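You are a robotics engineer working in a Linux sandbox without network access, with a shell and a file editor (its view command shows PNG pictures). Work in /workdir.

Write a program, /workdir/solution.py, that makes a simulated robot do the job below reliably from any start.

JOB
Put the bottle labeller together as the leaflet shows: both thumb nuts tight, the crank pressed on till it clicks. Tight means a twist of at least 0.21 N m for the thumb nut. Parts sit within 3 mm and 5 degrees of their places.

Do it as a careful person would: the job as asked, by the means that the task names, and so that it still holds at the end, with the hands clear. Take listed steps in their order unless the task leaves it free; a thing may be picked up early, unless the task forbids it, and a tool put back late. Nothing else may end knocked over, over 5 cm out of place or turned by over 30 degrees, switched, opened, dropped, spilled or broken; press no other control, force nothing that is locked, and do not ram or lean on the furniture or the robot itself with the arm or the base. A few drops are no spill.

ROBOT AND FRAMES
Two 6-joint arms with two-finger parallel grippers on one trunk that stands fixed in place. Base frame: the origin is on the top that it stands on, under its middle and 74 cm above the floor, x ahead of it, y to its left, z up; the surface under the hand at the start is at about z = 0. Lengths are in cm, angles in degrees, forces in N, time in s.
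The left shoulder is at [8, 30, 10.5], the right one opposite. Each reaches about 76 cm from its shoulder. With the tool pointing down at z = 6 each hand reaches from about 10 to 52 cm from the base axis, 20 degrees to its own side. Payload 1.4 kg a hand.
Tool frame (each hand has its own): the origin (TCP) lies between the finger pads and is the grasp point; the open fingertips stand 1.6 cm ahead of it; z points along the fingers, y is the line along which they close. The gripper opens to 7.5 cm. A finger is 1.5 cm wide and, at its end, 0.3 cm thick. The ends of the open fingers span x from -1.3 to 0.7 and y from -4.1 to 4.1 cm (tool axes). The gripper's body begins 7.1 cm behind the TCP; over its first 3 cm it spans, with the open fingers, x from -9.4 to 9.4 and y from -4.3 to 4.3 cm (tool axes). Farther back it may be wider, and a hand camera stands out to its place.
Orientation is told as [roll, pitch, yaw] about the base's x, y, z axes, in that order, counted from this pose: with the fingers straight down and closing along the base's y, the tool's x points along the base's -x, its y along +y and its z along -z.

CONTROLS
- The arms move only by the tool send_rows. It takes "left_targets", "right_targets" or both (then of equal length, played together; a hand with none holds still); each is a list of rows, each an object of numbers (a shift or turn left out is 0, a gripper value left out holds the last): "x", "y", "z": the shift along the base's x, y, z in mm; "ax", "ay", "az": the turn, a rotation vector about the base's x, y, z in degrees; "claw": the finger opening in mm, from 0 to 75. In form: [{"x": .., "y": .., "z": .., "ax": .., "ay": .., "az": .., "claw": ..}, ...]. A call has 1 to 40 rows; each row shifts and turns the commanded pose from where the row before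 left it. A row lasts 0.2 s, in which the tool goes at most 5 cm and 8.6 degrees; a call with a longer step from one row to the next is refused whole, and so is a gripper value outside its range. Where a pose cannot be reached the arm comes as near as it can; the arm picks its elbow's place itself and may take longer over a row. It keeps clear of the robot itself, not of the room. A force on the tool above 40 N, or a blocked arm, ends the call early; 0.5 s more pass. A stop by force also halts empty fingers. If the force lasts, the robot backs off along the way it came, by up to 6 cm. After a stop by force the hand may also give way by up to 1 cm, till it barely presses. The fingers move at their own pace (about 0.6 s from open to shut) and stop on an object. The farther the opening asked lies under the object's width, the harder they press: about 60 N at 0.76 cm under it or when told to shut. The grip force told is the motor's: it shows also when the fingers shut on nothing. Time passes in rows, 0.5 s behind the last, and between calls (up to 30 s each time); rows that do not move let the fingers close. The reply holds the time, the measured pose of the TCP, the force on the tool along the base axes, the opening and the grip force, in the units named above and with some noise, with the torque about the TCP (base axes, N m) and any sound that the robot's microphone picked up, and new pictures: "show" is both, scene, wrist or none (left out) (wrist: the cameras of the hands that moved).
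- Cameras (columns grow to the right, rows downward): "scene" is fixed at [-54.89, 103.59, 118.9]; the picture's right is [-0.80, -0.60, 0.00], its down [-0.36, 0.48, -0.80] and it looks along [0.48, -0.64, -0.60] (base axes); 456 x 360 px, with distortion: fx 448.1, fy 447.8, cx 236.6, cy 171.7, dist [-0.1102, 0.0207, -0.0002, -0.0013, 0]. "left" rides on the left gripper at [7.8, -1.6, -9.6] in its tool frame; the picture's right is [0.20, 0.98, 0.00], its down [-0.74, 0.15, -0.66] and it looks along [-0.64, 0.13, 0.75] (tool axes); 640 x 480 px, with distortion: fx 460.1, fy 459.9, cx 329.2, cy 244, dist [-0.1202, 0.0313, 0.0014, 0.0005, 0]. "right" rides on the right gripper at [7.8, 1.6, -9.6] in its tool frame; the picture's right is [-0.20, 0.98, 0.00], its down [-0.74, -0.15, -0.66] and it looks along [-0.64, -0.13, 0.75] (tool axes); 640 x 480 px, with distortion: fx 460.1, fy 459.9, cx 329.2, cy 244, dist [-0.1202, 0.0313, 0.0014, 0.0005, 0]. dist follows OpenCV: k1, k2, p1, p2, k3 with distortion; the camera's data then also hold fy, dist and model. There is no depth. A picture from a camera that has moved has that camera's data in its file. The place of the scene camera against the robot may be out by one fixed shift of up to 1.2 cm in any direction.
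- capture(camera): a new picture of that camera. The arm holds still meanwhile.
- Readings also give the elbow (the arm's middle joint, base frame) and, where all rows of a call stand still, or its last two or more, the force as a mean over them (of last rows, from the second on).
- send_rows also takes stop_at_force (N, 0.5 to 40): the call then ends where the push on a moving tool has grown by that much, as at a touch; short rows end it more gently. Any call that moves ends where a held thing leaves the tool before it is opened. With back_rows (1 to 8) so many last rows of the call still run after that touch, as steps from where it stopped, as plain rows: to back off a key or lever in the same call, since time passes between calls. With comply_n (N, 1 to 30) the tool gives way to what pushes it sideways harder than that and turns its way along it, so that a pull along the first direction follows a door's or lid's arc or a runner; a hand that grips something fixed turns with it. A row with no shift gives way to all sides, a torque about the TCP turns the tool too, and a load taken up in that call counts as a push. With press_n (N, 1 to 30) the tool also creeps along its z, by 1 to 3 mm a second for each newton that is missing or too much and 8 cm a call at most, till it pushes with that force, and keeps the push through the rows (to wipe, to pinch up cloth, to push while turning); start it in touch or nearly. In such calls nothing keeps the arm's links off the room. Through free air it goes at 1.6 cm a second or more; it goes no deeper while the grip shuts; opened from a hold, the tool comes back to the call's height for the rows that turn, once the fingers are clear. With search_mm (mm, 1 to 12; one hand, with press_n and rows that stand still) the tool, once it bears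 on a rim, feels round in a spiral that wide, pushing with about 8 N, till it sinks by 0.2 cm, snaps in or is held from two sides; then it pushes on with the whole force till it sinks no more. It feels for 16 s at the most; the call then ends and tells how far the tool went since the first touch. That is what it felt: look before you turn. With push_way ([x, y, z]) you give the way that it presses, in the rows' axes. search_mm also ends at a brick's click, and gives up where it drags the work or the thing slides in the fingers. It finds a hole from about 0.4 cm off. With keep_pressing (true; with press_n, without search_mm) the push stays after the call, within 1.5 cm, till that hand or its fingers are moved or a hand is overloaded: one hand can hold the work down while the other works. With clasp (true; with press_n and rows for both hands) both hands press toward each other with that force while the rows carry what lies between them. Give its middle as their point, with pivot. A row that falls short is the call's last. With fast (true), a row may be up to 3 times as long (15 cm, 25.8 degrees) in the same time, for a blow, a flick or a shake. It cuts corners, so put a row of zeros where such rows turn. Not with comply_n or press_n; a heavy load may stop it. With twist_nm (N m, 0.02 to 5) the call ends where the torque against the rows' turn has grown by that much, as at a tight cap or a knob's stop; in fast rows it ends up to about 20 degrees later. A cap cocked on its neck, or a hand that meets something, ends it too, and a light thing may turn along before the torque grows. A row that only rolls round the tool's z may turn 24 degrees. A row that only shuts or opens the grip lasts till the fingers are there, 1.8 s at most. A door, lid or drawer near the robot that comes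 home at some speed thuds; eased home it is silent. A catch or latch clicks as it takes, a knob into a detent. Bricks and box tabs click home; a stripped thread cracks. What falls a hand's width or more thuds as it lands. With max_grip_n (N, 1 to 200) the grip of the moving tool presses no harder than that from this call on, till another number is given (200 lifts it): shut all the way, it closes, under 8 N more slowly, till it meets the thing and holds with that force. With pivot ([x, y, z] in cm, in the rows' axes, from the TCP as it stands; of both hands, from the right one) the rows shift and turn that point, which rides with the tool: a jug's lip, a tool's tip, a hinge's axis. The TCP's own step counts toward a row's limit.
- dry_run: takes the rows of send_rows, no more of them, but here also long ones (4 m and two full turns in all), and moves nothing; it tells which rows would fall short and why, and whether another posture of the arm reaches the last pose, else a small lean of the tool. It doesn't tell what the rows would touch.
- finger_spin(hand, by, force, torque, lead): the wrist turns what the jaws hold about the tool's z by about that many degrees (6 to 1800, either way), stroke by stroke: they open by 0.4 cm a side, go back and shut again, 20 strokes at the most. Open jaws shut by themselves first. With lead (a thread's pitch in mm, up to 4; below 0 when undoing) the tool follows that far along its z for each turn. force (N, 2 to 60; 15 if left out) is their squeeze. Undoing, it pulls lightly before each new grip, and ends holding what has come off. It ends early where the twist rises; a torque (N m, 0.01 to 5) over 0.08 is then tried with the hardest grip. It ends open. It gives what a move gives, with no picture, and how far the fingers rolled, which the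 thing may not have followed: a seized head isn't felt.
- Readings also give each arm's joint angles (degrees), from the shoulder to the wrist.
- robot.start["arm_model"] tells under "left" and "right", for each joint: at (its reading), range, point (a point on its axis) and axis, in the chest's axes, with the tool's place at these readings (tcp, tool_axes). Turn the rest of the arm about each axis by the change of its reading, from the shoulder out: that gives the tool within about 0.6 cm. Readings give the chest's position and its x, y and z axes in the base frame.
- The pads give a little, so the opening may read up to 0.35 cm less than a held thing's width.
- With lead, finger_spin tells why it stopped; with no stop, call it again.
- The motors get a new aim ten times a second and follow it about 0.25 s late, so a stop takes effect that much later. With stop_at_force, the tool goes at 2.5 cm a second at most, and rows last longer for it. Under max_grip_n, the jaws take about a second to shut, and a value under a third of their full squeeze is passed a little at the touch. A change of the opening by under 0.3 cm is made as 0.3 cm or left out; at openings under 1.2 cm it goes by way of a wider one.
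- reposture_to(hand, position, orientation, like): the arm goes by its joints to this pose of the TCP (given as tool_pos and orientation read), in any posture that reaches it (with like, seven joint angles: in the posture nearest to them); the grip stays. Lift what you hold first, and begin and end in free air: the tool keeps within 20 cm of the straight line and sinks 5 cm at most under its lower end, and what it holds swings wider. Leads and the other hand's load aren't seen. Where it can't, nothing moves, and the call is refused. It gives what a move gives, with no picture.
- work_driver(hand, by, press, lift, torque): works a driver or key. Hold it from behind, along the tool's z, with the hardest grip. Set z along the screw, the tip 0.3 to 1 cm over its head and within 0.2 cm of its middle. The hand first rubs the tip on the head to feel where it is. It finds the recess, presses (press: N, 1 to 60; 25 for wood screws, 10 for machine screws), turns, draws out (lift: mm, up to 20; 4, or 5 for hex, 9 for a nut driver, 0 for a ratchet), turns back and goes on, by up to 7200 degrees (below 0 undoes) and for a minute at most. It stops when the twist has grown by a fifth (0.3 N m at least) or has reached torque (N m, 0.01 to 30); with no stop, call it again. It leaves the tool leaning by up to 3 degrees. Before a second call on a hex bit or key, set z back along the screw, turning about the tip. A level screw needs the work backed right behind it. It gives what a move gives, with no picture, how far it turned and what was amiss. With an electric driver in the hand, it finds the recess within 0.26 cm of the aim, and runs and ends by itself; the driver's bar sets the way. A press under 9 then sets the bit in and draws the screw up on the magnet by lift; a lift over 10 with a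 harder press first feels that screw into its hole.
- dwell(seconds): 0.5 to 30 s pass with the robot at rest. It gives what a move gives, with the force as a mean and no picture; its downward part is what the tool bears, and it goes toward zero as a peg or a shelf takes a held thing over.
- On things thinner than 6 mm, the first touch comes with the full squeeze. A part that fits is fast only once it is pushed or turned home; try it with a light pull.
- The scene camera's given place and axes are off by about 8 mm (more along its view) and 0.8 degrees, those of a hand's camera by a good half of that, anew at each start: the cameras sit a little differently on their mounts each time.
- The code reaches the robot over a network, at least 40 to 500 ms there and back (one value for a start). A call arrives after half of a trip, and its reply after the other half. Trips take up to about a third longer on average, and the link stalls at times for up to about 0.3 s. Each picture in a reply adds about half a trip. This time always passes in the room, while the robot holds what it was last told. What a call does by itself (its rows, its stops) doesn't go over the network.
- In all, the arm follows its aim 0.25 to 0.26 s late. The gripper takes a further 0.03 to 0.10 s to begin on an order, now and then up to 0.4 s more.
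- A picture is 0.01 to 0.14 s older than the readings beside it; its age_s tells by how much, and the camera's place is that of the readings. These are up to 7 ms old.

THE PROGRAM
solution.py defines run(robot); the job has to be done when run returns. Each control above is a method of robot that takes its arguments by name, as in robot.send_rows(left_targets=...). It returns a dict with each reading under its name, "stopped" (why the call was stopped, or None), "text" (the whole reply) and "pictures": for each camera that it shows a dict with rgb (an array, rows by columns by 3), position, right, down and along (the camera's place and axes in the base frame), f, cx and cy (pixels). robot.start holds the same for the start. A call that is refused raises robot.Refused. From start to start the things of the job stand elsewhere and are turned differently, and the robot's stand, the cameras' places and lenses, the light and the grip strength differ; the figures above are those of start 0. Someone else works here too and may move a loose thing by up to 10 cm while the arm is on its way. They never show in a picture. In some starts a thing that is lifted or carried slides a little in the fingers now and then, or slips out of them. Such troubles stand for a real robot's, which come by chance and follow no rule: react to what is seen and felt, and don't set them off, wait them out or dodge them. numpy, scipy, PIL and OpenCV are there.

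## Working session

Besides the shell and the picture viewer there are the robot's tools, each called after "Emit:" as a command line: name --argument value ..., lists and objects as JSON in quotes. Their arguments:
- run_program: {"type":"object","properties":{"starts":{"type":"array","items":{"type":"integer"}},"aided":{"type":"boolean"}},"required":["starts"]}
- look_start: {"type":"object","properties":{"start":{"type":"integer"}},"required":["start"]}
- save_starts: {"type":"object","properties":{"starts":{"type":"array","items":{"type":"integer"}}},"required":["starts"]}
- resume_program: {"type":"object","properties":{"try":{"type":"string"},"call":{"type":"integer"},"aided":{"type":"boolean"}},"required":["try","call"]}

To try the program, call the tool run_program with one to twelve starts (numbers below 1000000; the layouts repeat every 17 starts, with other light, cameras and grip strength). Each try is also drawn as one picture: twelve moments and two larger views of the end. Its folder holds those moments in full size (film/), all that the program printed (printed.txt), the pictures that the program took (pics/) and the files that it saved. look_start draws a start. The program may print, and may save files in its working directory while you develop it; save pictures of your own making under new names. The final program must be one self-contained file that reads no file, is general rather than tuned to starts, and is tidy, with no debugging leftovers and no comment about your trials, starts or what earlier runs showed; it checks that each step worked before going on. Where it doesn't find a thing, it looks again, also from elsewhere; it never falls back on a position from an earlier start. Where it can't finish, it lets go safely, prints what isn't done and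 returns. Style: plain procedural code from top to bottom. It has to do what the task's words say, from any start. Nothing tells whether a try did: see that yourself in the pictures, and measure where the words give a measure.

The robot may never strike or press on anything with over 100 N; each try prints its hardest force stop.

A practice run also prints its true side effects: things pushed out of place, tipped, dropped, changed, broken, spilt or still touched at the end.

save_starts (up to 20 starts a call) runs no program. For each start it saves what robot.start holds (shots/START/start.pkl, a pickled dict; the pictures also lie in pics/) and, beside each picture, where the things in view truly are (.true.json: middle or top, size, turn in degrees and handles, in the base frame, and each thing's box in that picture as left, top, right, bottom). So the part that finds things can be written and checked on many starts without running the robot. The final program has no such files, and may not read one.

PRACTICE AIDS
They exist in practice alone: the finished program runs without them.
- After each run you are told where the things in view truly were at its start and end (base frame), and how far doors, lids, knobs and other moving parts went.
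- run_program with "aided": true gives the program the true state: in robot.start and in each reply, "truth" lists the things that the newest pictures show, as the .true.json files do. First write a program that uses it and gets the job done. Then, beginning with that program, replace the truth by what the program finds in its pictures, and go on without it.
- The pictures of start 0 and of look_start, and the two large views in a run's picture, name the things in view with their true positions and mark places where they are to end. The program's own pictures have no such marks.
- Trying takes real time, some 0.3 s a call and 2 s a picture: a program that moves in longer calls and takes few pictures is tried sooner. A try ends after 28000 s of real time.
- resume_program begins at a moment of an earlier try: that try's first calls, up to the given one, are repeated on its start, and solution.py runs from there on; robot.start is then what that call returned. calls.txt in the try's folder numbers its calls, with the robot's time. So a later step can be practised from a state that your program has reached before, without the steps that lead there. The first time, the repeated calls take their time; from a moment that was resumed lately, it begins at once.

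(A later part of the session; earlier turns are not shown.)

```bash
cd /workdir && cat src/70_looking.py src/80_planning.py
```

```text
# ---------------------------------------------------------------- looking around

SIDES = {'left': (13, 54, -9, 33), 'right': (13, 54, -64, -9)}
RANDOM = np.random.default_rng(0)


def viewpoints(hand, points, distances, tries=4000):
    """Free postures in which the hand's camera looks down at one of the points."""
    R = about(2, RANDOM.uniform(-np.pi, np.pi, tries)) @ about(0, RANDOM.uniform(-0.9, 0.9, tries)) \
        @ about(1, RANDOM.uniform(-0.6, 1.0, tries)) @ DOWN
    seen = apply(ARM[hand]['mount'], unit(np.array([0, -0.2, 1])) * RANDOM.uniform(*distances, (tries, 1)))
    T = frame(R, RANDOM.choice(points, tries) - (R @ seen[..., None])[..., 0])
    q, margin = solve(hand, T)
    across = T[:, 1, 3] > 10 if hand == 'right' else T[:, 1, 3] < -18
    q = q[(margin > 4) & ((T @ ARM[hand]['mount'])[:, 2, 2] < -0.55) & ~across][:500]
    return q[clearance(hand, q, 7.5) > 1.8] if len(q) else q


def inspect(hand, points, count, distances, name=None):
    """Takes pictures of the points, or of the named thing that they belong to, from several sides."""
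    make_room(hand)
    q = viewpoints(hand, points, distances)[:120 if name else None]
    if not len(q):
        raise Trouble('the %s hand finds no place to look from' % hand)
    cameras = [dict(ARM[hand]['view'], T=T) for T in true_pose(hand, q) @ ARM[hand]['mount']]
    rays = np.array([camera['T'][:3, 3] - points for camera in cameras])
    worth = np.array([pixel(open_view(ARM[hand]['view']), project(camera, points)) for camera in cameras])
    worth = worth * np.minimum(distances[0] / norm(rays, axis=2), 1) * (unit(rays)[..., 2] > 0.45)
    if name:
        worth *= [~behind_things(camera, points, name) for camera in cameras]
    rays, chosen, here = unit(rays), [], ARM[hand]['aim']
    for _ in range(count):
        i = np.argmax(worth.mean(1) * (1 - 0.06 * np.abs(q - here).max(1)))
        worth *= np.where(worth[i] > 0, np.clip(0.7 * norm(rays - rays[i], axis=2), 0.05, 0.6), 1)
        chosen.append(q[i])
    views = []
    while chosen:
        travel(hand, chosen.pop(np.abs(np.array(chosen) - ARM[hand]['aim']).max(1).argmin()), 7.5)
        views.append(look(hand))
    return views


def scan(hand, xy, count):
    return inspect(hand, np.c_[xy, np.full(len(xy), 2.0)], count, (26, 35))


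def set_up_camera(hand, views):
    ARM[hand]['mount'] = max((fit_mount(view) for view in views), key=lambda found: found[1])[0]
    for view in views + [ARM[hand]['view']]:
        view.pop('open', None)
        place_view(view)
    balance_white(views)


def find_leaflet(views):
    lean, places = about(1, -np.radians(54.5)), grid(54, 67, -24, 8, 0.8)
    views = views_of(np.array([54, -8, 5.0]), views, 6, 14)
    options = [(about(2, yaw) @ lean, np.c_[places, np.full(len(places), 13.1)], views)
               for yaw in np.radians(np.arange(-16, 17, 2))]
    fits = [fit('leaflet', T, views, (14, 9, 6, 4, 3), [1, 1, 0.1, 0.005, 0.02, 0.05], 3)
            for T in best_poses('leaflet', options, 7, 4)]
    T, share, count, _ = max(fits, key=lambda found: found[1])
    if share > 0.55 and count > 200:
        THINGS['leaflet'] = shift(-0.6) @ T


def side_of(name):
    """The hand on whose side a part is, or belongs as long as it has not been found."""
    if name in THINGS:
        return 'left' if centre(name)[1] > -4 else 'right'
    return 'left' if 'reel' in name or 'nut' in name else 'right'


def survey():
    """Calibrates both arms and finds the deck, the boards, the leaflet and the parts."""
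    views = {}
    for hand in ARM:
        travel(hand, PARKED[hand], 7.5)
        ARM[hand]['view'] = look(hand)
    for hand, count in (('right', 14), ('left', 11)):
        x0, x1, y0, y1 = SIDES[hand]
        views[hand] = scan(hand, grid(x0, x1, y0 - 8 * (hand == 'left'), y1 + 8 * (hand == 'right'), 2), count)
        set_up_camera(hand, views[hand])
    for name, hand in (('deck', 'right'), ('right board', 'right'), ('left board', 'left'), ('deck', 'left')):
        if not find_landmark(name, views[hand]):
            views[hand] += scan(hand, grid(*LANDMARKS[name], 2), 6)
            if not find_landmark(name, views[hand][-6:]):
                raise Trouble('the %s was not found' % name)
        calibrate(views['left'] + views['right'])
    for reaches in ((14, 9, 6, 4, 3, 2), (5, 3, 2, 2)):
        for view in views['left'] + views['right']:
            for name in LANDMARKS:
                sight(name, view, [THINGS[name]], reaches)
        calibrate(views['left'] + views['right'])
    THINGS['holders'] = THINGS['right board']
    find_leaflet(views['left'] + views['right'])
    STATE['unseen height'] = 0
    for name in sorted(SEATS, key=lambda part: ('guide' in part, 'crank' in part)):
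        hand = side_of(name)
        T, score = search(name, views[hand], grid(*SIDES[hand]))
        if score > FOUND:
            THINGS[name] = T
        note('found', name, score=score, at=centre(name) if name in THINGS else None)
    STATE['wall'] = min([-58.5] + [apply(T, corners(shape_of(name)))[:, 1].min() for name, T in THINGS.items()
                                   if centre(name)[0] > 30]) - 1.5


def levelled(name, T):
    """The pose set exactly flat, if the part nearly is so and the ground under it is level."""
    shape = shape_of(name)
    under = ground(apply(T, corners(shape))[:, :2])
    up = min((np.array(way) for way in ((0, 0, 1), (0, 0, -1))), key=lambda way: norm(T[:3, :3] @ way - UP))
    if np.ptp(under) > 0 or norm(T[:3, :3] @ up - UP) > 0.12 * 3 / np.ptp(corners(shape), axis=0).max() + 0.05:
        return T
    return nudged(T, np.r_[0, 0, 0, turn_of(upright(T[:3, :3] @ up))], apply(T, middle_of(shape)))


def locate(name, hand):
    """Looks closely at a part, and looks further and further for it if it is not where it was. Returns the views."""
    if name in THINGS:
        views = inspect(hand, apply(THINGS[name], corners(shape_of(name))), 3, (16, 24), name)
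        T, score = refine(name, THINGS[name], views)
        if score > FOUND:
            THINGS[name] = levelled(name, T)
            return views
        STATE['last seen'][name] = centre(name)
        del THINGS[name]
    areas = [(side, grid(*SIDES[side]), 10) for side in sorted(SIDES, key=lambda side: side != hand)]
    if name in STATE['last seen']:
        x, y, _ = STATE['last seen'][name]
        areas.insert(0, (hand, grid(max(x - 12, 10), min(x + 12, 56), max(y - 12, -66), min(y + 12, 35)), 6))
    for side, xy, count in areas:
        T, score = search(name, scan(side, xy[::13], count), xy)
        if score > FOUND:
            THINGS[name] = T
            break
    raise Trouble('the %s was not where it was expected' % name)


# ---------------------------------------------------------------- grasps
# A grip is a frame of the tool in the part's frame: the fingers close across a point of the part,
# leaning about their closing line. A part's symmetries give further grasps with the same grip.

def grips(point, width, tilts, yaws=(0,), cost=0.0):
    found = []
    for pad, extra in (((0, 0, 0.8), 0), ((0.2, 0, 1.2), 1.2)):
        for yaw, tilt in np.radians([(yaw, tilt) for yaw in yaws for tilt in tilts]):
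            pose = frame(about(2, yaw) @ about(1, tilt) @ DOWN, point) @ shift(*-np.array(pad))
            found.append(dict(pose=pose, width=width, open=min(7.5, width + 1.8), cost=cost + extra + 1.2 * abs(tilt),
                              square=tilt == 0 and not extra))
    return found


def symmetries(count, height=None):
    """Turns about a part's axis, also with the part upside down if a height is given."""
    turns = frame(about(2, np.arange(count) * 2 * np.pi / count))
    return turns if height is None else np.vstack([turns, turns @ frame(about(1, np.pi), (0, 0, height))])


SLIGHT, STEEP = (0, -12, 12, -24, 24, -36, 36), (0, -15, 15, -30, 30, -42, 42, -52, 52, -62, 62, -75, 75, -90, 90)
HANDLING = {
    'reel plate': dict(grips=grips((0, 0, 1.55), 3.7, SLIGHT), same=symmetries(24), force=40),
    'label reel': dict(grips=grips((0, 0, 3.4), 5.8, STEEP), same=symmetries(24, 4.5), force=20),
    'reel cover': dict(grips=grips((0, 0, 1.95), 2.58, SLIGHT), same=symmetries(24), force=40),
    'thumb nut': dict(grips=grips((0, 0, 1.05), 2.96, STEEP), same=symmetries(24), force=40),
    'guide roller': dict(grips=grips((0, 0, 4.0), 2.2, STEEP), same=symmetries(24, 5), force=50),
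    'press roller': dict(grips=grips((0, 0, 4.0), 3.2, STEEP), same=symmetries(24, 5), force=50),
    'bridge bar': dict(grips=grips((0, 0, 0.5), 2.6, SLIGHT, (90,)), same=symmetries(2, 0.8), force=60),
    'peel plate': dict(grips=grips((0, 0, 4.6), 0.5, SLIGHT) + grips((0, 0, 4.6), 4.0, STEEP, (90,), 1.0),
                       same=symmetries(2, 5.6), force=50),
    'winding spool': dict(grips=grips((0, 0, 5.25), 5.2, STEEP[:11], range(0, 90, 15)), same=symmetries(4, 5.4), force=60),
    'crank': dict(grips=grips((4, 0, 3.3), 1.52, STEEP, (90, -90)) + grips((0, 0, 1.3), 2.4, SLIGHT, (0, 180)),
                  same=symmetries(1), force=60),
}
RELAY_COST = 5.0


def handling(name):
    return HANDLING[name.rstrip(' 12')]


def way_out(tool):
    """The steepest way that lies in the plane of the fingers."""
    closing = tool[..., :3, 1]
    return unit(UP - closing * closing[..., 2:])


def canonical(name, T):
    """The same pose, with a round part turned about its axis so that its y axis lies level."""
    if len(handling(name)['same']) < 24 or T[2, 2] ** 2 > 0.9999:
        return T
    return T @ frame(about(2, np.arctan2(T[2, 1], T[2, 0])))


def rate_grasps(name, T, heights=(0, 1.5, 3.5)):
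    """For each hand and grip, the cost of the best grasp of a part that lies at T, and the tool's pose for it."""
    how, known, rated = handling(name), THINGS.get(name), []
    THINGS[name] = T
    tools = canonical(name, T) @ how['same'] @ np.array([grip['pose'] for grip in how['grips']])[:, None]
    widths = np.array([grip['open'] for grip in how['grips']])
    for hand in ARM:
        poses = frame(t=np.array(heights)[:, None, None, None] * way_out(tools)) @ tools
        q, margin = solve(hand, poses)
        across = tools[..., 1, 3] > 8 if hand == 'right' else tools[..., 1, 3] < -16
        fair = (margin.min(0) > 3) & (tools[..., 2, 2] < -0.3) & (np.abs(tools[..., 2, 1]) < 0.5) & ~across
        costs = np.where(fair, 6 / np.maximum(margin.min(0), 3) + 2 * np.abs(tools[..., 2, 1]), np.inf)
        for level in q:
            for width in set(widths):
                among = np.isfinite(costs) & (widths == width)[:, None]
                if among.any():
                    gaps = clearance(hand, level[among], width)
                    costs[among] += np.where(gaps > 0.03, 0.4 / (np.clip(gaps, 0, 0.8) + 0.1) - 0.44, np.inf)
        rated += [dict(hand=hand, grip=grip, cost=row.min(), tool=choices[row.argmin()])
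                  for grip, row, choices in zip(how['grips'], costs, tools)]
    THINGS[name] = known
    if known is None:
        del THINGS[name]
    return rated


def best_move(source, target):
    """The cheapest way to take a part from one pose to another with one grip: its cost and both grasps."""
    return min(((a['cost'] + b['cost'] + a['grip']['cost'], a, b) for a, b in zip(source, target)), key=lambda m: m[0])


def free_spots(name, count=2):
    """Level, free places on the table between the arms, where a part can be set down."""
    xy, shape = grid(14, 30, -30, 6, 1), shape_of(name)
    reach = norm(corners(shape)[:, :2] - middle_of(shape)[:2], axis=1).max() + 0.8
    level = np.ptp(ground(xy[:, None] + reach * circle(0, 0, 1, 0, 0.4)[:, :2]), axis=1) == 0
    room = gap_to_things(np.c_[xy, np.full(len(xy), 6.0)], skip=[name]) + np.minimum(
        gap_to_things(np.c_[xy, np.full(len(xy), 2.0)], skip=[name], table=False) - reach, 4)
    merit, spots = np.where(level, room - 0.25 * norm(xy - (20, -8), axis=1), -99), []
    for _ in range(count):
        best = xy[merit.argmax()]
        merit[norm(xy - best, axis=1) < 7] = -99
        spots.append(np.r_[best, ground(best[None])])
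    return spots


def resting_at(name, R, spot):
    rim = corners(shape_of(name)) @ R.T
    return frame(R, spot - np.r_[(R @ middle_of(shape_of(name)))[:2], rim[:, 2].min()])


def plan(name):
    """The next move of a part: the grasp where it lies, the grasp where it goes, and whether that is its seat."""
    T, goal = THINGS[name], seat(name)
    here = rate_grasps(name, T)
    there = rate_grasps(name, goal, (0, 1.5, SEATS[name][3] - SEATS[name][2] + HOVER))
    for grasp in there:
        if 'nut' in name and not (grasp['grip']['square'] and grasp['hand'] == 'right'):
            grasp['cost'] = np.inf
    best = (*best_move(here, there), True)
    spots = free_spots(name)
    stands = []
    if best[0] > RELAY_COST + 2 and name not in ('crank', 'peel plate'):
        yaws = [0] if is_round(shape_of(name)) else np.radians([0, 45, 90, 135])
        for pose in [resting_at(name, about(2, yaw), spot) for spot in spots for yaw in yaws]:
            grasps = rate_grasps(name, pose)
            stands.append((grasps, best_move(grasps, there)[0] + RELAY_COST))
            cost, take, put = best_move(here, grasps)
            best = min(best, (cost + stands[-1][1], take, put, False), key=lambda move: move[0])
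    if best[0] > 2 * RELAY_COST + 4 and abs(T[2, 2]) < 0.5:
        lying = T[:3, :3] if name == 'crank' else upright(T[:3, :3] @ unit(T[2, :3] * (1, 1, 0))) @ T[:3, :3]
        for yaw in np.radians(np.arange(0, 360, 30)):
            grasps = rate_grasps(name, resting_at(name, about(2, yaw) @ lying, spots[0]))
            rest = min(best_move(grasps, target)[0] + cost for target, cost in stands + [(there, 0)])
            cost, take, put = best_move(here, grasps)
            best = min(best, (cost + RELAY_COST + rest, take, put, False), key=lambda move: move[0])
    if not np.isfinite(best[0]):
        raise Trouble('no grasp was found for the %s' % name)
    return best
```

```bash
cd /workdir && cat src/85_handling.py hooks.py build.sh lg.sh sh.py dev.py
```

```text
# ---------------------------------------------------------------- handling parts

def seat(name):
    return THINGS['deck'] @ shift(*SEATS[name][:3])


def score_in(name, T, view):
    _, share, count, _ = fit(name, T, [view], (3, 2), [0.03] * 3 + [0.003] * 3, 1.5)
    return share * agreement(name, T, [view]) if count > 15 else None


def is_holding(hand):
    load = ARM[hand]['load']
    return bool(load) and -min(0.7, 0.8 * load['grip']['width']) < opening(hand) - load['grip']['width'] < 0.4


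def take(name, grasp):
    """Grasps a part where it lies, after a last look at it, and lifts it."""
    hand, grip = grasp['hand'], grasp['grip']
    on_part, way = inv(THINGS[name]) @ grasp['tool'], way_out(grasp['tool'])
    make_room(hand)
    travel(hand, solve(hand, shift(*3.5 * way) @ grasp['tool'])[0], grip['open'])
    home_in(hand, grasp['tool'], way, (3.0, 2.6))
    view = look(hand)
    T = fit(name, THINGS[name], [view], (20, 14, 9, 6, 4, 3, 2), [0.5, 0.5, 0.04, 0.01, 0.01, 0.01], 0.01, view['T'][:3, :3])[0]
    score = score_in(name, T, view)
    note('take', name, score=score, moved=change(THINGS[name], T, centre(name)), view=view, items=[(name, T)])
    if score is not None and score < 0.25:
        raise Trouble('the %s is no longer where it was' % name)
    THINGS[name] = levelled(name, T)
    tool = THINGS[name] @ on_part
    home_in(hand, tool, way, (2.1, 1.6, 1.0, 0.4, 0.1, 0))
    send(hand, [ARM[hand]['aim']] * 5, claw=0, max_grip_n=handling(name)['force'])
    STATE['last seen'][name] = centre(name)
    ARM[hand]['load'] = dict(name=name, grip=grip, pose=inv(grip['pose']))
    off = (inv(true_pose(hand)) @ tool)[:3, 3] * (1, 0, 1)
    ARM[hand]['load']['pose'] = shift(*off) @ inv(grip['pose'])
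    note('closed', name, width=opening(hand), off=off, force=STATE['reply'][hand + '_finger_force'])
    del THINGS[name]
    if not is_holding(hand):
        raise Trouble('the fingers missed the %s' % name)
    rise(hand)


def see_load(hand, view):
    """Finds how the part sits in the fingers."""
    load, tool = ARM[hand]['load'], view['tool']
    if not is_holding(hand):
        raise Trouble('the %s has slipped out of the fingers' % load['name'])
    T, share, count, _ = fit(load['name'], tool @ load['pose'], [view], (14, 9, 6, 4, 3, 2),
                             [0.1, 0.05, 0.1, 0.01, 0.03, 0.01], 0.01, tool[:3, :3])
    note('load', load['name'], share=share, count=count, moved=change(load['pose'], inv(tool) @ T, load['pose'][:3, 3]),
         view=view, items=[(load['name'], T)])
    if share > 0.35:
        load['pose'] = inv(tool) @ T


def see_deck(view):
    """The deck's pose as it shows from here."""
    T, share, count, _ = fit('deck', THINGS['deck'], [view], (14, 9, 6, 4, 3, 2), [0.3, 0.3, 0.1, 0.004, 0.004, 0.01], 0.01)
    note('deck', 'deck', share=share, count=count, moved=change(THINGS['deck'], T, centre('deck')), view=view, items=[('deck', T)])
    return T


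def height_over(hand, T, tool=None):
    """How high the held part is over the pose T."""
    return ((true_pose(hand) if tool is None else tool) @ ARM[hand]['load']['pose'])[2, 3] - T[2, 3]


def sag(hand):
    """How far the aim lies under the tool; this is what makes the tool press."""
    return true_pose(hand)[2, 3] - aimed(hand)[2, 3]


def lower(hand, T, free, step=0.6):
    """Lowers the held part till it bears on something. Returns its height over the pose T."""
    while sag(hand) < free + 0.55 and height_over(hand, T) > -1.0:
        push(hand, step if sag(hand) < free + 0.25 else 0.3)
        note('lower', '', height=height_over(hand, T), sag=sag(hand) - free, miss=miss(hand, T @ inv(ARM[hand]['load']['pose']), ARM[hand]['load']['pose'][:3, 3]), force=np.array(STATE['reply'][hand + '_force']))
    return height_over(hand, T)


def wiggle(hand, free, twist):
    """Rubs the held part round in growing circles on what it bears on. Returns whether it sank."""
    push(hand, free + 0.4 - sag(hand))
    start, before = aimed(hand), true_pose(hand)
    point = apply(start, ARM[hand]['load']['pose'][:3, 3])
    for radius in (0.2, 0.32, 0.45, 0.6):
        a = np.linspace(0, 2 * np.pi, 11)
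        moves = radius * np.c_[np.cos(a), np.sin(a), 0 * a, 0 * a, 0 * a, twist * np.sin(2 * a) / 0.6]
        if not send(hand, solve(hand, np.array([nudged(start, x, point) for x in moves] + [start]))[0]):
            raise Trouble('the %s hand was stopped' % hand)
        went = change(before, true_pose(hand), point)
        note('wiggle', '', radius=radius, went=went, sag=sag(hand) - free)
        if went[2] < -0.2:
            correct(hand, went * (1, 1, 0, 0, 0, 1), ARM[hand]['load']['pose'][:3, 3])
            return True
    return False


def let_go(hand):
    load = ARM[hand]['load']
    THINGS[load['name']] = true_pose(hand) @ load['pose']
    ARM[hand]['load'] = None
    send(hand, [ARM[hand]['aim']] * 3, claw=load['grip']['open'], max_grip_n=200)
    rise(hand, way_out(aimed(hand)), 3.0)


def set_down(grasp):
    """Sets the held part down on the table."""
    hand = grasp['hand']
    rest = grasp['tool'] @ inv(grasp['grip']['pose'])
    travel(hand, solve(hand, shift(z=2.5) @ grasp['tool'])[0])
    see_load(hand, look(hand))
    pose = ARM[hand]['load']['pose']
    home_in(hand, rest @ inv(pose), UP, (1.8, 1.2, 0.6), pose[:3, 3])
    free = sag(hand)
    lower(hand, rest, free, 0.4)
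    push(hand, free + 0.1 - sag(hand))
    let_go(hand)


def bring_over(name, grasp):
    """Brings the held part just over its pin, by sight. Returns the pose of its seat."""
    hand, entry = grasp['hand'], SEATS[name][3] - SEATS[name][2]
    load = ARM[hand]['load']
    on_deck = inv(THINGS['deck']) @ grasp['tool'] @ inv(grasp['grip']['pose'])
    goal = THINGS['deck'] @ on_deck
    travel(hand, solve(hand, shift(z=entry + HOVER) @ grasp['tool'])[0])
    for heights in ((1.4, 1.2), (1.0, 0.8)):
        home_in(hand, goal @ inv(load['pose']), UP, entry + np.array(heights), load['pose'][:3, 3])
        view = look(hand)
        see_load(hand, view)
        goal = see_deck(view) @ on_deck
    for height in (0.65, 0.5, 0.35, 0.25, 0.2, 0.15):
        x = miss(hand, goal @ inv(load['pose']), load['pose'][:3, 3]) + (0, 0, entry, 0, 0, 0)
        note('over', name, miss=x)
        if height < 0.3 and norm(x[:2]) < 0.05 or x[2] > -0.1:
            break
        correct(hand, np.r_[0.8 * x[:2], np.clip(x[2] + height, -0.3, -0.05), 0.5 * x[3:]], load['pose'][:3, 3])
    return goal


def twist(hand):
    return STATE['reply'][hand + '_moment'][2]


def screw(name, hand, goal):
    """Runs the held nut down its thread, stroke by stroke, and tightens it."""
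    grip, turns = ARM[hand]['load']['grip'], np.radians(np.arange(-360, 361, 8))
    height = height_over(hand, goal)
    tool = frame(goal[:3, :3] @ about(2, -turns), goal[:3, 3]) @ grip['pose']
    q, margin = solve(hand, shift(z=height) @ tool)
    at = first = last = len(turns) // 2
    while margin[first - 1] > 3 and abs(q[first - 1, 5] - q[first, 5]) < 1:
        first -= 1
    while margin[last + 1] > 3 and abs(q[last + 1, 5] - q[last, 5]) < 1:
        last += 1
    note('range', name, first=np.degrees(turns[first]), last=np.degrees(turns[last]), height=height)
    for stroke in range(16):
        sink = (turns[at:last + 1] - turns[at]) * 0.125 / (2 * np.pi)
        ran = send(hand, solve(hand, frame(t=np.outer(height - 0.2 - sink, UP)) @ tool[at:last + 1])[0], twist_nm=0.12, max_grip_n=12)
        height = max(height - sink[-1], 0)
        note('stroke', name, ran=ran, stopped=STATE['reply']['stopped'], height=height, true=height_over(hand, goal), twist=twist(hand), width=opening(hand), lag=np.degrees(ARM[hand]['aim'] - joints(hand)))
        if not ran:
            break
        send(hand, [ARM[hand]['aim']] * 3, claw=grip['width'] + 1.2)
        send(hand, solve(hand, shift(z=height) @ tool[first:last][::-1])[0])
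        home_in(hand, tool[first], UP, (height, height))
        view = look(hand)
        T = fit(name, shift(z=height) @ goal, [view], (14, 9, 6, 4, 3, 2), [0.02, 0.02, 1, 0.01, 0.01, 0.01], 2)[0]
        note('nut', name, z=T[2, 3] - goal[2, 3], view=view, items=[(name, T)])
        send(hand, [ARM[hand]['aim']] * 5, claw=0, max_grip_n=12)
        at = first
    send(hand, [ARM[hand]['aim']] * 5, claw=0, max_grip_n=40)
    for _ in range(14):
        before = true_pose(hand)
        correct(hand, np.r_[0, 0, 0, 0, 0, -np.radians(1.5)], np.zeros(3))
        note('tighten', name, twist=twist(hand), turned=np.degrees(change(before, true_pose(hand), np.zeros(3))[5]), lag=np.degrees(ARM[hand]['aim'] - joints(hand)))
        if abs(twist(hand)) > 0.4:
            break


def press_crank(hand):
    name = 'crank'
    locate(name, hand)
    note('crank', name, off=change(seat(name), THINGS[name], seat(name)[:3, 3]))
    tools = seat(name) @ frame(about(2, np.radians(np.arange(0, 360, 15))) @ DOWN, (0, 0, 1.9)) @ shift(-0.2, 0, -1.6)
    q, margin = solve(hand, shift(z=1.6) @ tools)
    tool = tools[np.argmax(np.minimum(margin, 15) / 15 + np.minimum(clearance(hand, q, 0.3), 1) + np.minimum(solve(hand, shift(z=3) @ tools)[1], 15) / 15)]
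    travel(hand, solve(hand, shift(z=3) @ tool)[0], 0.01)
    home_in(hand, tool, UP, (2.5, 2.0))
    view = look(hand)
    tool = see_deck(view) @ inv(THINGS['deck']) @ tool
    home_in(hand, tool, UP, (1.7, 1.4, 1.2))
    free = sag(hand)
    while sag(hand) < free + 3.5 and abs(STATE['reply'][hand + '_force'][2]) < 33:
        push(hand, 0.4)
        note('press', name, miss=miss(hand, tool, np.array([0, 0, 1.6])), sag=sag(hand) - free, force=np.array(STATE['reply'][hand + '_force']))
        if 'click' in STATE['reply']['text']:
            break
    push(hand, free - sag(hand))
    rise(hand)
    locate(name, hand)
    note('crank', name, off=change(seat(name), THINGS[name], seat(name)[:3, 3]))


def insert(name, grasp):
    hand, entry = grasp['hand'], SEATS[name][3] - SEATS[name][2]
    goal = bring_over(name, grasp)
    free, enough = sag(hand), 0.8 if 'nut' in name or name == 'crank' else 0.25
    for _ in range(4):
        if lower(hand, goal, free, 0.4 if entry < 3 else 0.6) < enough:
            break
        note('look', name, view=look(hand), items=[])
        if not wiggle(hand, free, {'winding spool': 0.2, 'bridge bar': 0.05, 'peel plate': 0.08}.get(name, 0)):
            raise Trouble('the %s did not go onto its place' % name)
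    push(hand, free + 0.15 - sag(hand))
    if 'nut' in name:
        screw(name, hand, goal)
    let_go(hand)
    if name != 'crank':
        THINGS[name] = seat(name)
    note('look', name, view=look(hand), items=[(name, seat(name))])
    if name == 'crank':
        press_crank(hand)


def mount(name):
    """Takes a part to its seat, by way of the table if it has to be gripped anew."""
    hand = side_of(name)
    for _ in range(4):
        locate(name, hand)
        _, source, target, final = plan(name)
        note('plan', name, hand=source['hand'], final=final, costs=np.array([source['cost'], target['cost'], source['grip']['cost']]), tilts=np.degrees(np.arccos(-0.99999 * np.array([source['tool'][2, 2], target['tool'][2, 2]]))), at=centre(name))
        take(name, source)
        if final:
            return insert(name, target)
        set_down(target)
        hand = 'right'
    raise Trouble('the %s could not be brought into a good grip' % name)


def recover():
    for hand in ARM:
        load = ARM[hand]['load']
        if load and not is_holding(hand):
            STATE['last seen'][load['name']] = true_pose(hand)[:3, 3]
            ARM[hand]['load'] = None
            send(hand, [ARM[hand]['aim']] * 3, claw=load['grip']['open'], max_grip_n=200)
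        rise(hand)
        if ARM[hand]['load']:
            name, R = load['name'], (true_pose(hand) @ load['pose'])[:3, :3]
            grasps = rate_grasps(name, resting_at(name, upright(R[:, 2]) @ R, free_spots(name)[0]))
            set_down(next(g for g in grasps if g['hand'] == hand and g['grip'] is load['grip']))


def run(robot):
    STATE.update({'robot': robot, 'reply': robot.start, 'wall': -58.5, 'unseen height': 9.5, 'sightings': [], 'last seen': {}})
    for hand in PARKED:
        set_up_arm(hand, robot.start)
    survey()
    note('survey', '', missing=[name for name in list(SEATS) + ['leaflet'] if name not in THINGS])
    for name in SEATS:
        for attempt in range(3):
            try:
                mount(name)
                break
            except Trouble as trouble:
                print(trouble)
                note('trouble', name, text=str(trouble) + ' | ' + str(STATE['reply']['stopped']))
                recover()
    for hand in ARM:
        park(hand)


# ---------------------------------------------------------------- DEV
import pickle, time, traceback, copy
_LOG, _PICS, _N = [], [], [0]
def _fmt(k, v):
    if isinstance(v, np.ndarray) and v.shape == (6,): v = v * [10, 10, 10, 57.3, 57.3, 57.3]; return k + '=[' + ' '.join('%.1f' % x for x in v) + ']'
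    if isinstance(v, np.ndarray): return k + '=[' + ' '.join('%.2f' % x for x in v.ravel()) + ']'
    if isinstance(v, (float, np.floating)): return '%s=%.2f' % (k, v)
    return '%s=%s' % (k, v)
def note(tag, name, view=None, items=(), **k):
    line = '%4d %6.0f %s %s ' % (_N[0], STATE['reply']['time_s'], tag, name) + ' '.join(_fmt(a, b) for a, b in k.items())
    if view is not None:
        line += ' pic%d' % view['id']; _PICS[view['id']].setdefault('items', []).extend(items)
    open('log.txt', 'a').write(line + '\n')
_make_view = make_view
def make_view(hand, picture):
    v = _make_view(hand, picture); v['id'] = len(_PICS)
    _PICS.append(dict(hand=hand, picture={**picture, 'rgb': cv2.imencode('.jpg', picture['rgb'], [1, 97, cv2.IMWRITE_JPEG_SAMPLING_FACTOR, cv2.IMWRITE_JPEG_SAMPLING_FACTOR_444])[1]}, width=v['width'], call=_N[0],
                      load=v['load'] and dict(name=v['load']['name'], pose=v['load']['pose'].copy()), things=dict(THINGS)))
    return v
class _Robot:
    def __init__(s, r): s.r = r; s.start = r.start; s.Refused = r.Refused
    def __getattr__(s, n):
        def f(**k):
            _N[0] += 1; r = getattr(s.r, n)(**k)
            _LOG.append(dict(n=_N[0], control=n, args=k, aim={h: ARM[h]['aim'].copy() for h in ARM}, reply={a: b for a, b in r.items() if a != 'pictures'}))
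            extra = {a: b for a, b in r.items() if b is not None and not a.startswith(('left_', 'right_', 'chest', 'left joints', 'right joints')) and a not in ('time_s', 'text', 'pictures', 'truth')}
            if extra and n != 'capture': open('log.txt', 'a').write('%4d ! %s\n' % (_N[0], extra))
            return r
        return f
def _dump(robot):
    pickle.dump(dict(log=_LOG, pics=_PICS, arm={h: {k: v for k, v in a.items() if k != 'view'} for h, a in ARM.items()}, things=THINGS, wall=STATE['wall']), open('dev.pkl', 'wb'))
_run = run
def run(robot):
    t0 = time.time()
    try: _run(_Robot(robot))
    except Exception: print(traceback.format_exc()[-1500:])
    finally: _dump(robot); print('real %.0f s, %d calls, %d pics' % (time.time() - t0, _N[0], len(_PICS)))
#!/bin/bash
cd /workdir; cat src/*.py hooks.py "$@" > solution.py; python -c "import ast;ast.parse(open('solution.py').read())"; python -m pyflakes solution.py 2>/dev/null; wc -l solution.py
#!/bin/bash
grep -v -E "^(left_|right_(elbow|joint|moment|mean|force|finger)|chest|right joints|left joints)" runs/$1/log.txt | cut -c1-200
from dev import *
import sys
a=sys.argv[2:]; k=dict(x.split('=') for x in a if '=' in x); ids=[]
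for x in a:
    if '=' not in x: ids+=list(range(int(x.split('-')[0]),int(x.split('-')[-1])+1))
show(sys.argv[1],ids,**{n:eval(v) for n,v in k.items()})
import glob,pickle,cv2,numpy as np
from mont import mont
np.set_printoptions(precision=2,suppress=True,linewidth=200)
for f in sorted(glob.glob('/workdir/src/*.py')): exec(compile(open(f).read(),f,'exec'))
def draw(v,items,s=1,crop=None,gain=1.5):
    im=cv2.resize(np.clip(v['rgb']*float(gain),0,255).astype(np.uint8),None,fx=s,fy=s,interpolation=cv2.INTER_CUBIC); c=None
    for name,T in items:
        u=outline(v,name,T)[1]
        if c is None: c=project(v,apply(T,middle_of(shape_of(name))))*s
        for a in np.rint((u+.5)*s-.5).astype(int): im[max(a[1],0):a[1]+1+(s>2),max(a[0],0):a[0]+1+(s>2)]=(255,0,255)
    if crop: im=cv2.getRectSubPix(im,(crop,crop),(float(round(c[0]))+.5,float(round(c[1]))+.5))
    return im
def explore_views(run):
    L=pickle.load(open(f'/workdir/runs/{run}/log.pkl','rb')); THINGS.clear()
    STATE.update({'reply':L[0],'wall':-59,'unseen height':0})
    for h in('right','left'): set_up_arm(h,L[0])
    V=[]
    for r in L[1:]:
        STATE['reply']=r['read']; h=r['hand']; v=make_view(h,r['pictures'][h]); v.update(tag=r['tag'],of=r.get('of'),truth=r['truth'])
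        if r['tag']=='park': ARM[h]['mount'],s=fit_mount(v); place_view(v); print(h,'mount',s.round(2),change(ARM[h]['told'],ARM[h]['mount'],ARM[h]['told'][:3,3]))
        V.append(v)
    return L,V
def calibrated(run):
    L,V=explore_views(run); A,T=pickle.load(open(f'/workdir/runs/{run}/cal.pkl','rb')); ARM.update(A); THINGS.update(T)
    for v in V: place_view(v)
    return L,V
def note(*a,**k): pass
def load_run(run):
    D=pickle.load(open(f'/workdir/runs/{run}/dev.pkl','rb')); ARM.clear(); ARM.update(D['arm']); THINGS.clear(); THINGS.update(D['things'])
    STATE.update({'wall':D['wall'],'unseen height':0,'sightings':[],'last seen':{}}); STATE['D']=D
    return D
def view_at(i,restore=True):
    p=STATE['D']['pics'][i]; h=p['hand']; STATE['reply']={h+'_gripper_width':p['width']}; ARM[h]['load']=p['load']
    v=make_view(h,{**p['picture'],'rgb':cv2.imdecode(p['picture']['rgb'],1)}); v['id']=i; v['items']=p.get('items',[]); v['call']=p['call']
    if restore: THINGS.clear(); THINGS.update(p['things'])
    return v
def show(run,ids,cols=3,s=1,crop=None,allthings=False,gain=1.4,plain=False):
    load_run(run); ims=[]
    for i in ids:
        v=view_at(i); it=list(THINGS.items()) if allthings else v['items']
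        if crop and not it: it=[('deck',THINGS['deck'])]
        im=draw(v,[] if plain else it,s,crop,gain) if s>=1 else cv2.resize(draw(v,it,1,None,gain),None,fx=s,fy=s,interpolation=cv2.INTER_AREA)
        cv2.putText(im,str(i),(5,20),0,.7,(255,255,0),2); ims.append(im)
    mont(ims,cols,gain=1)
```

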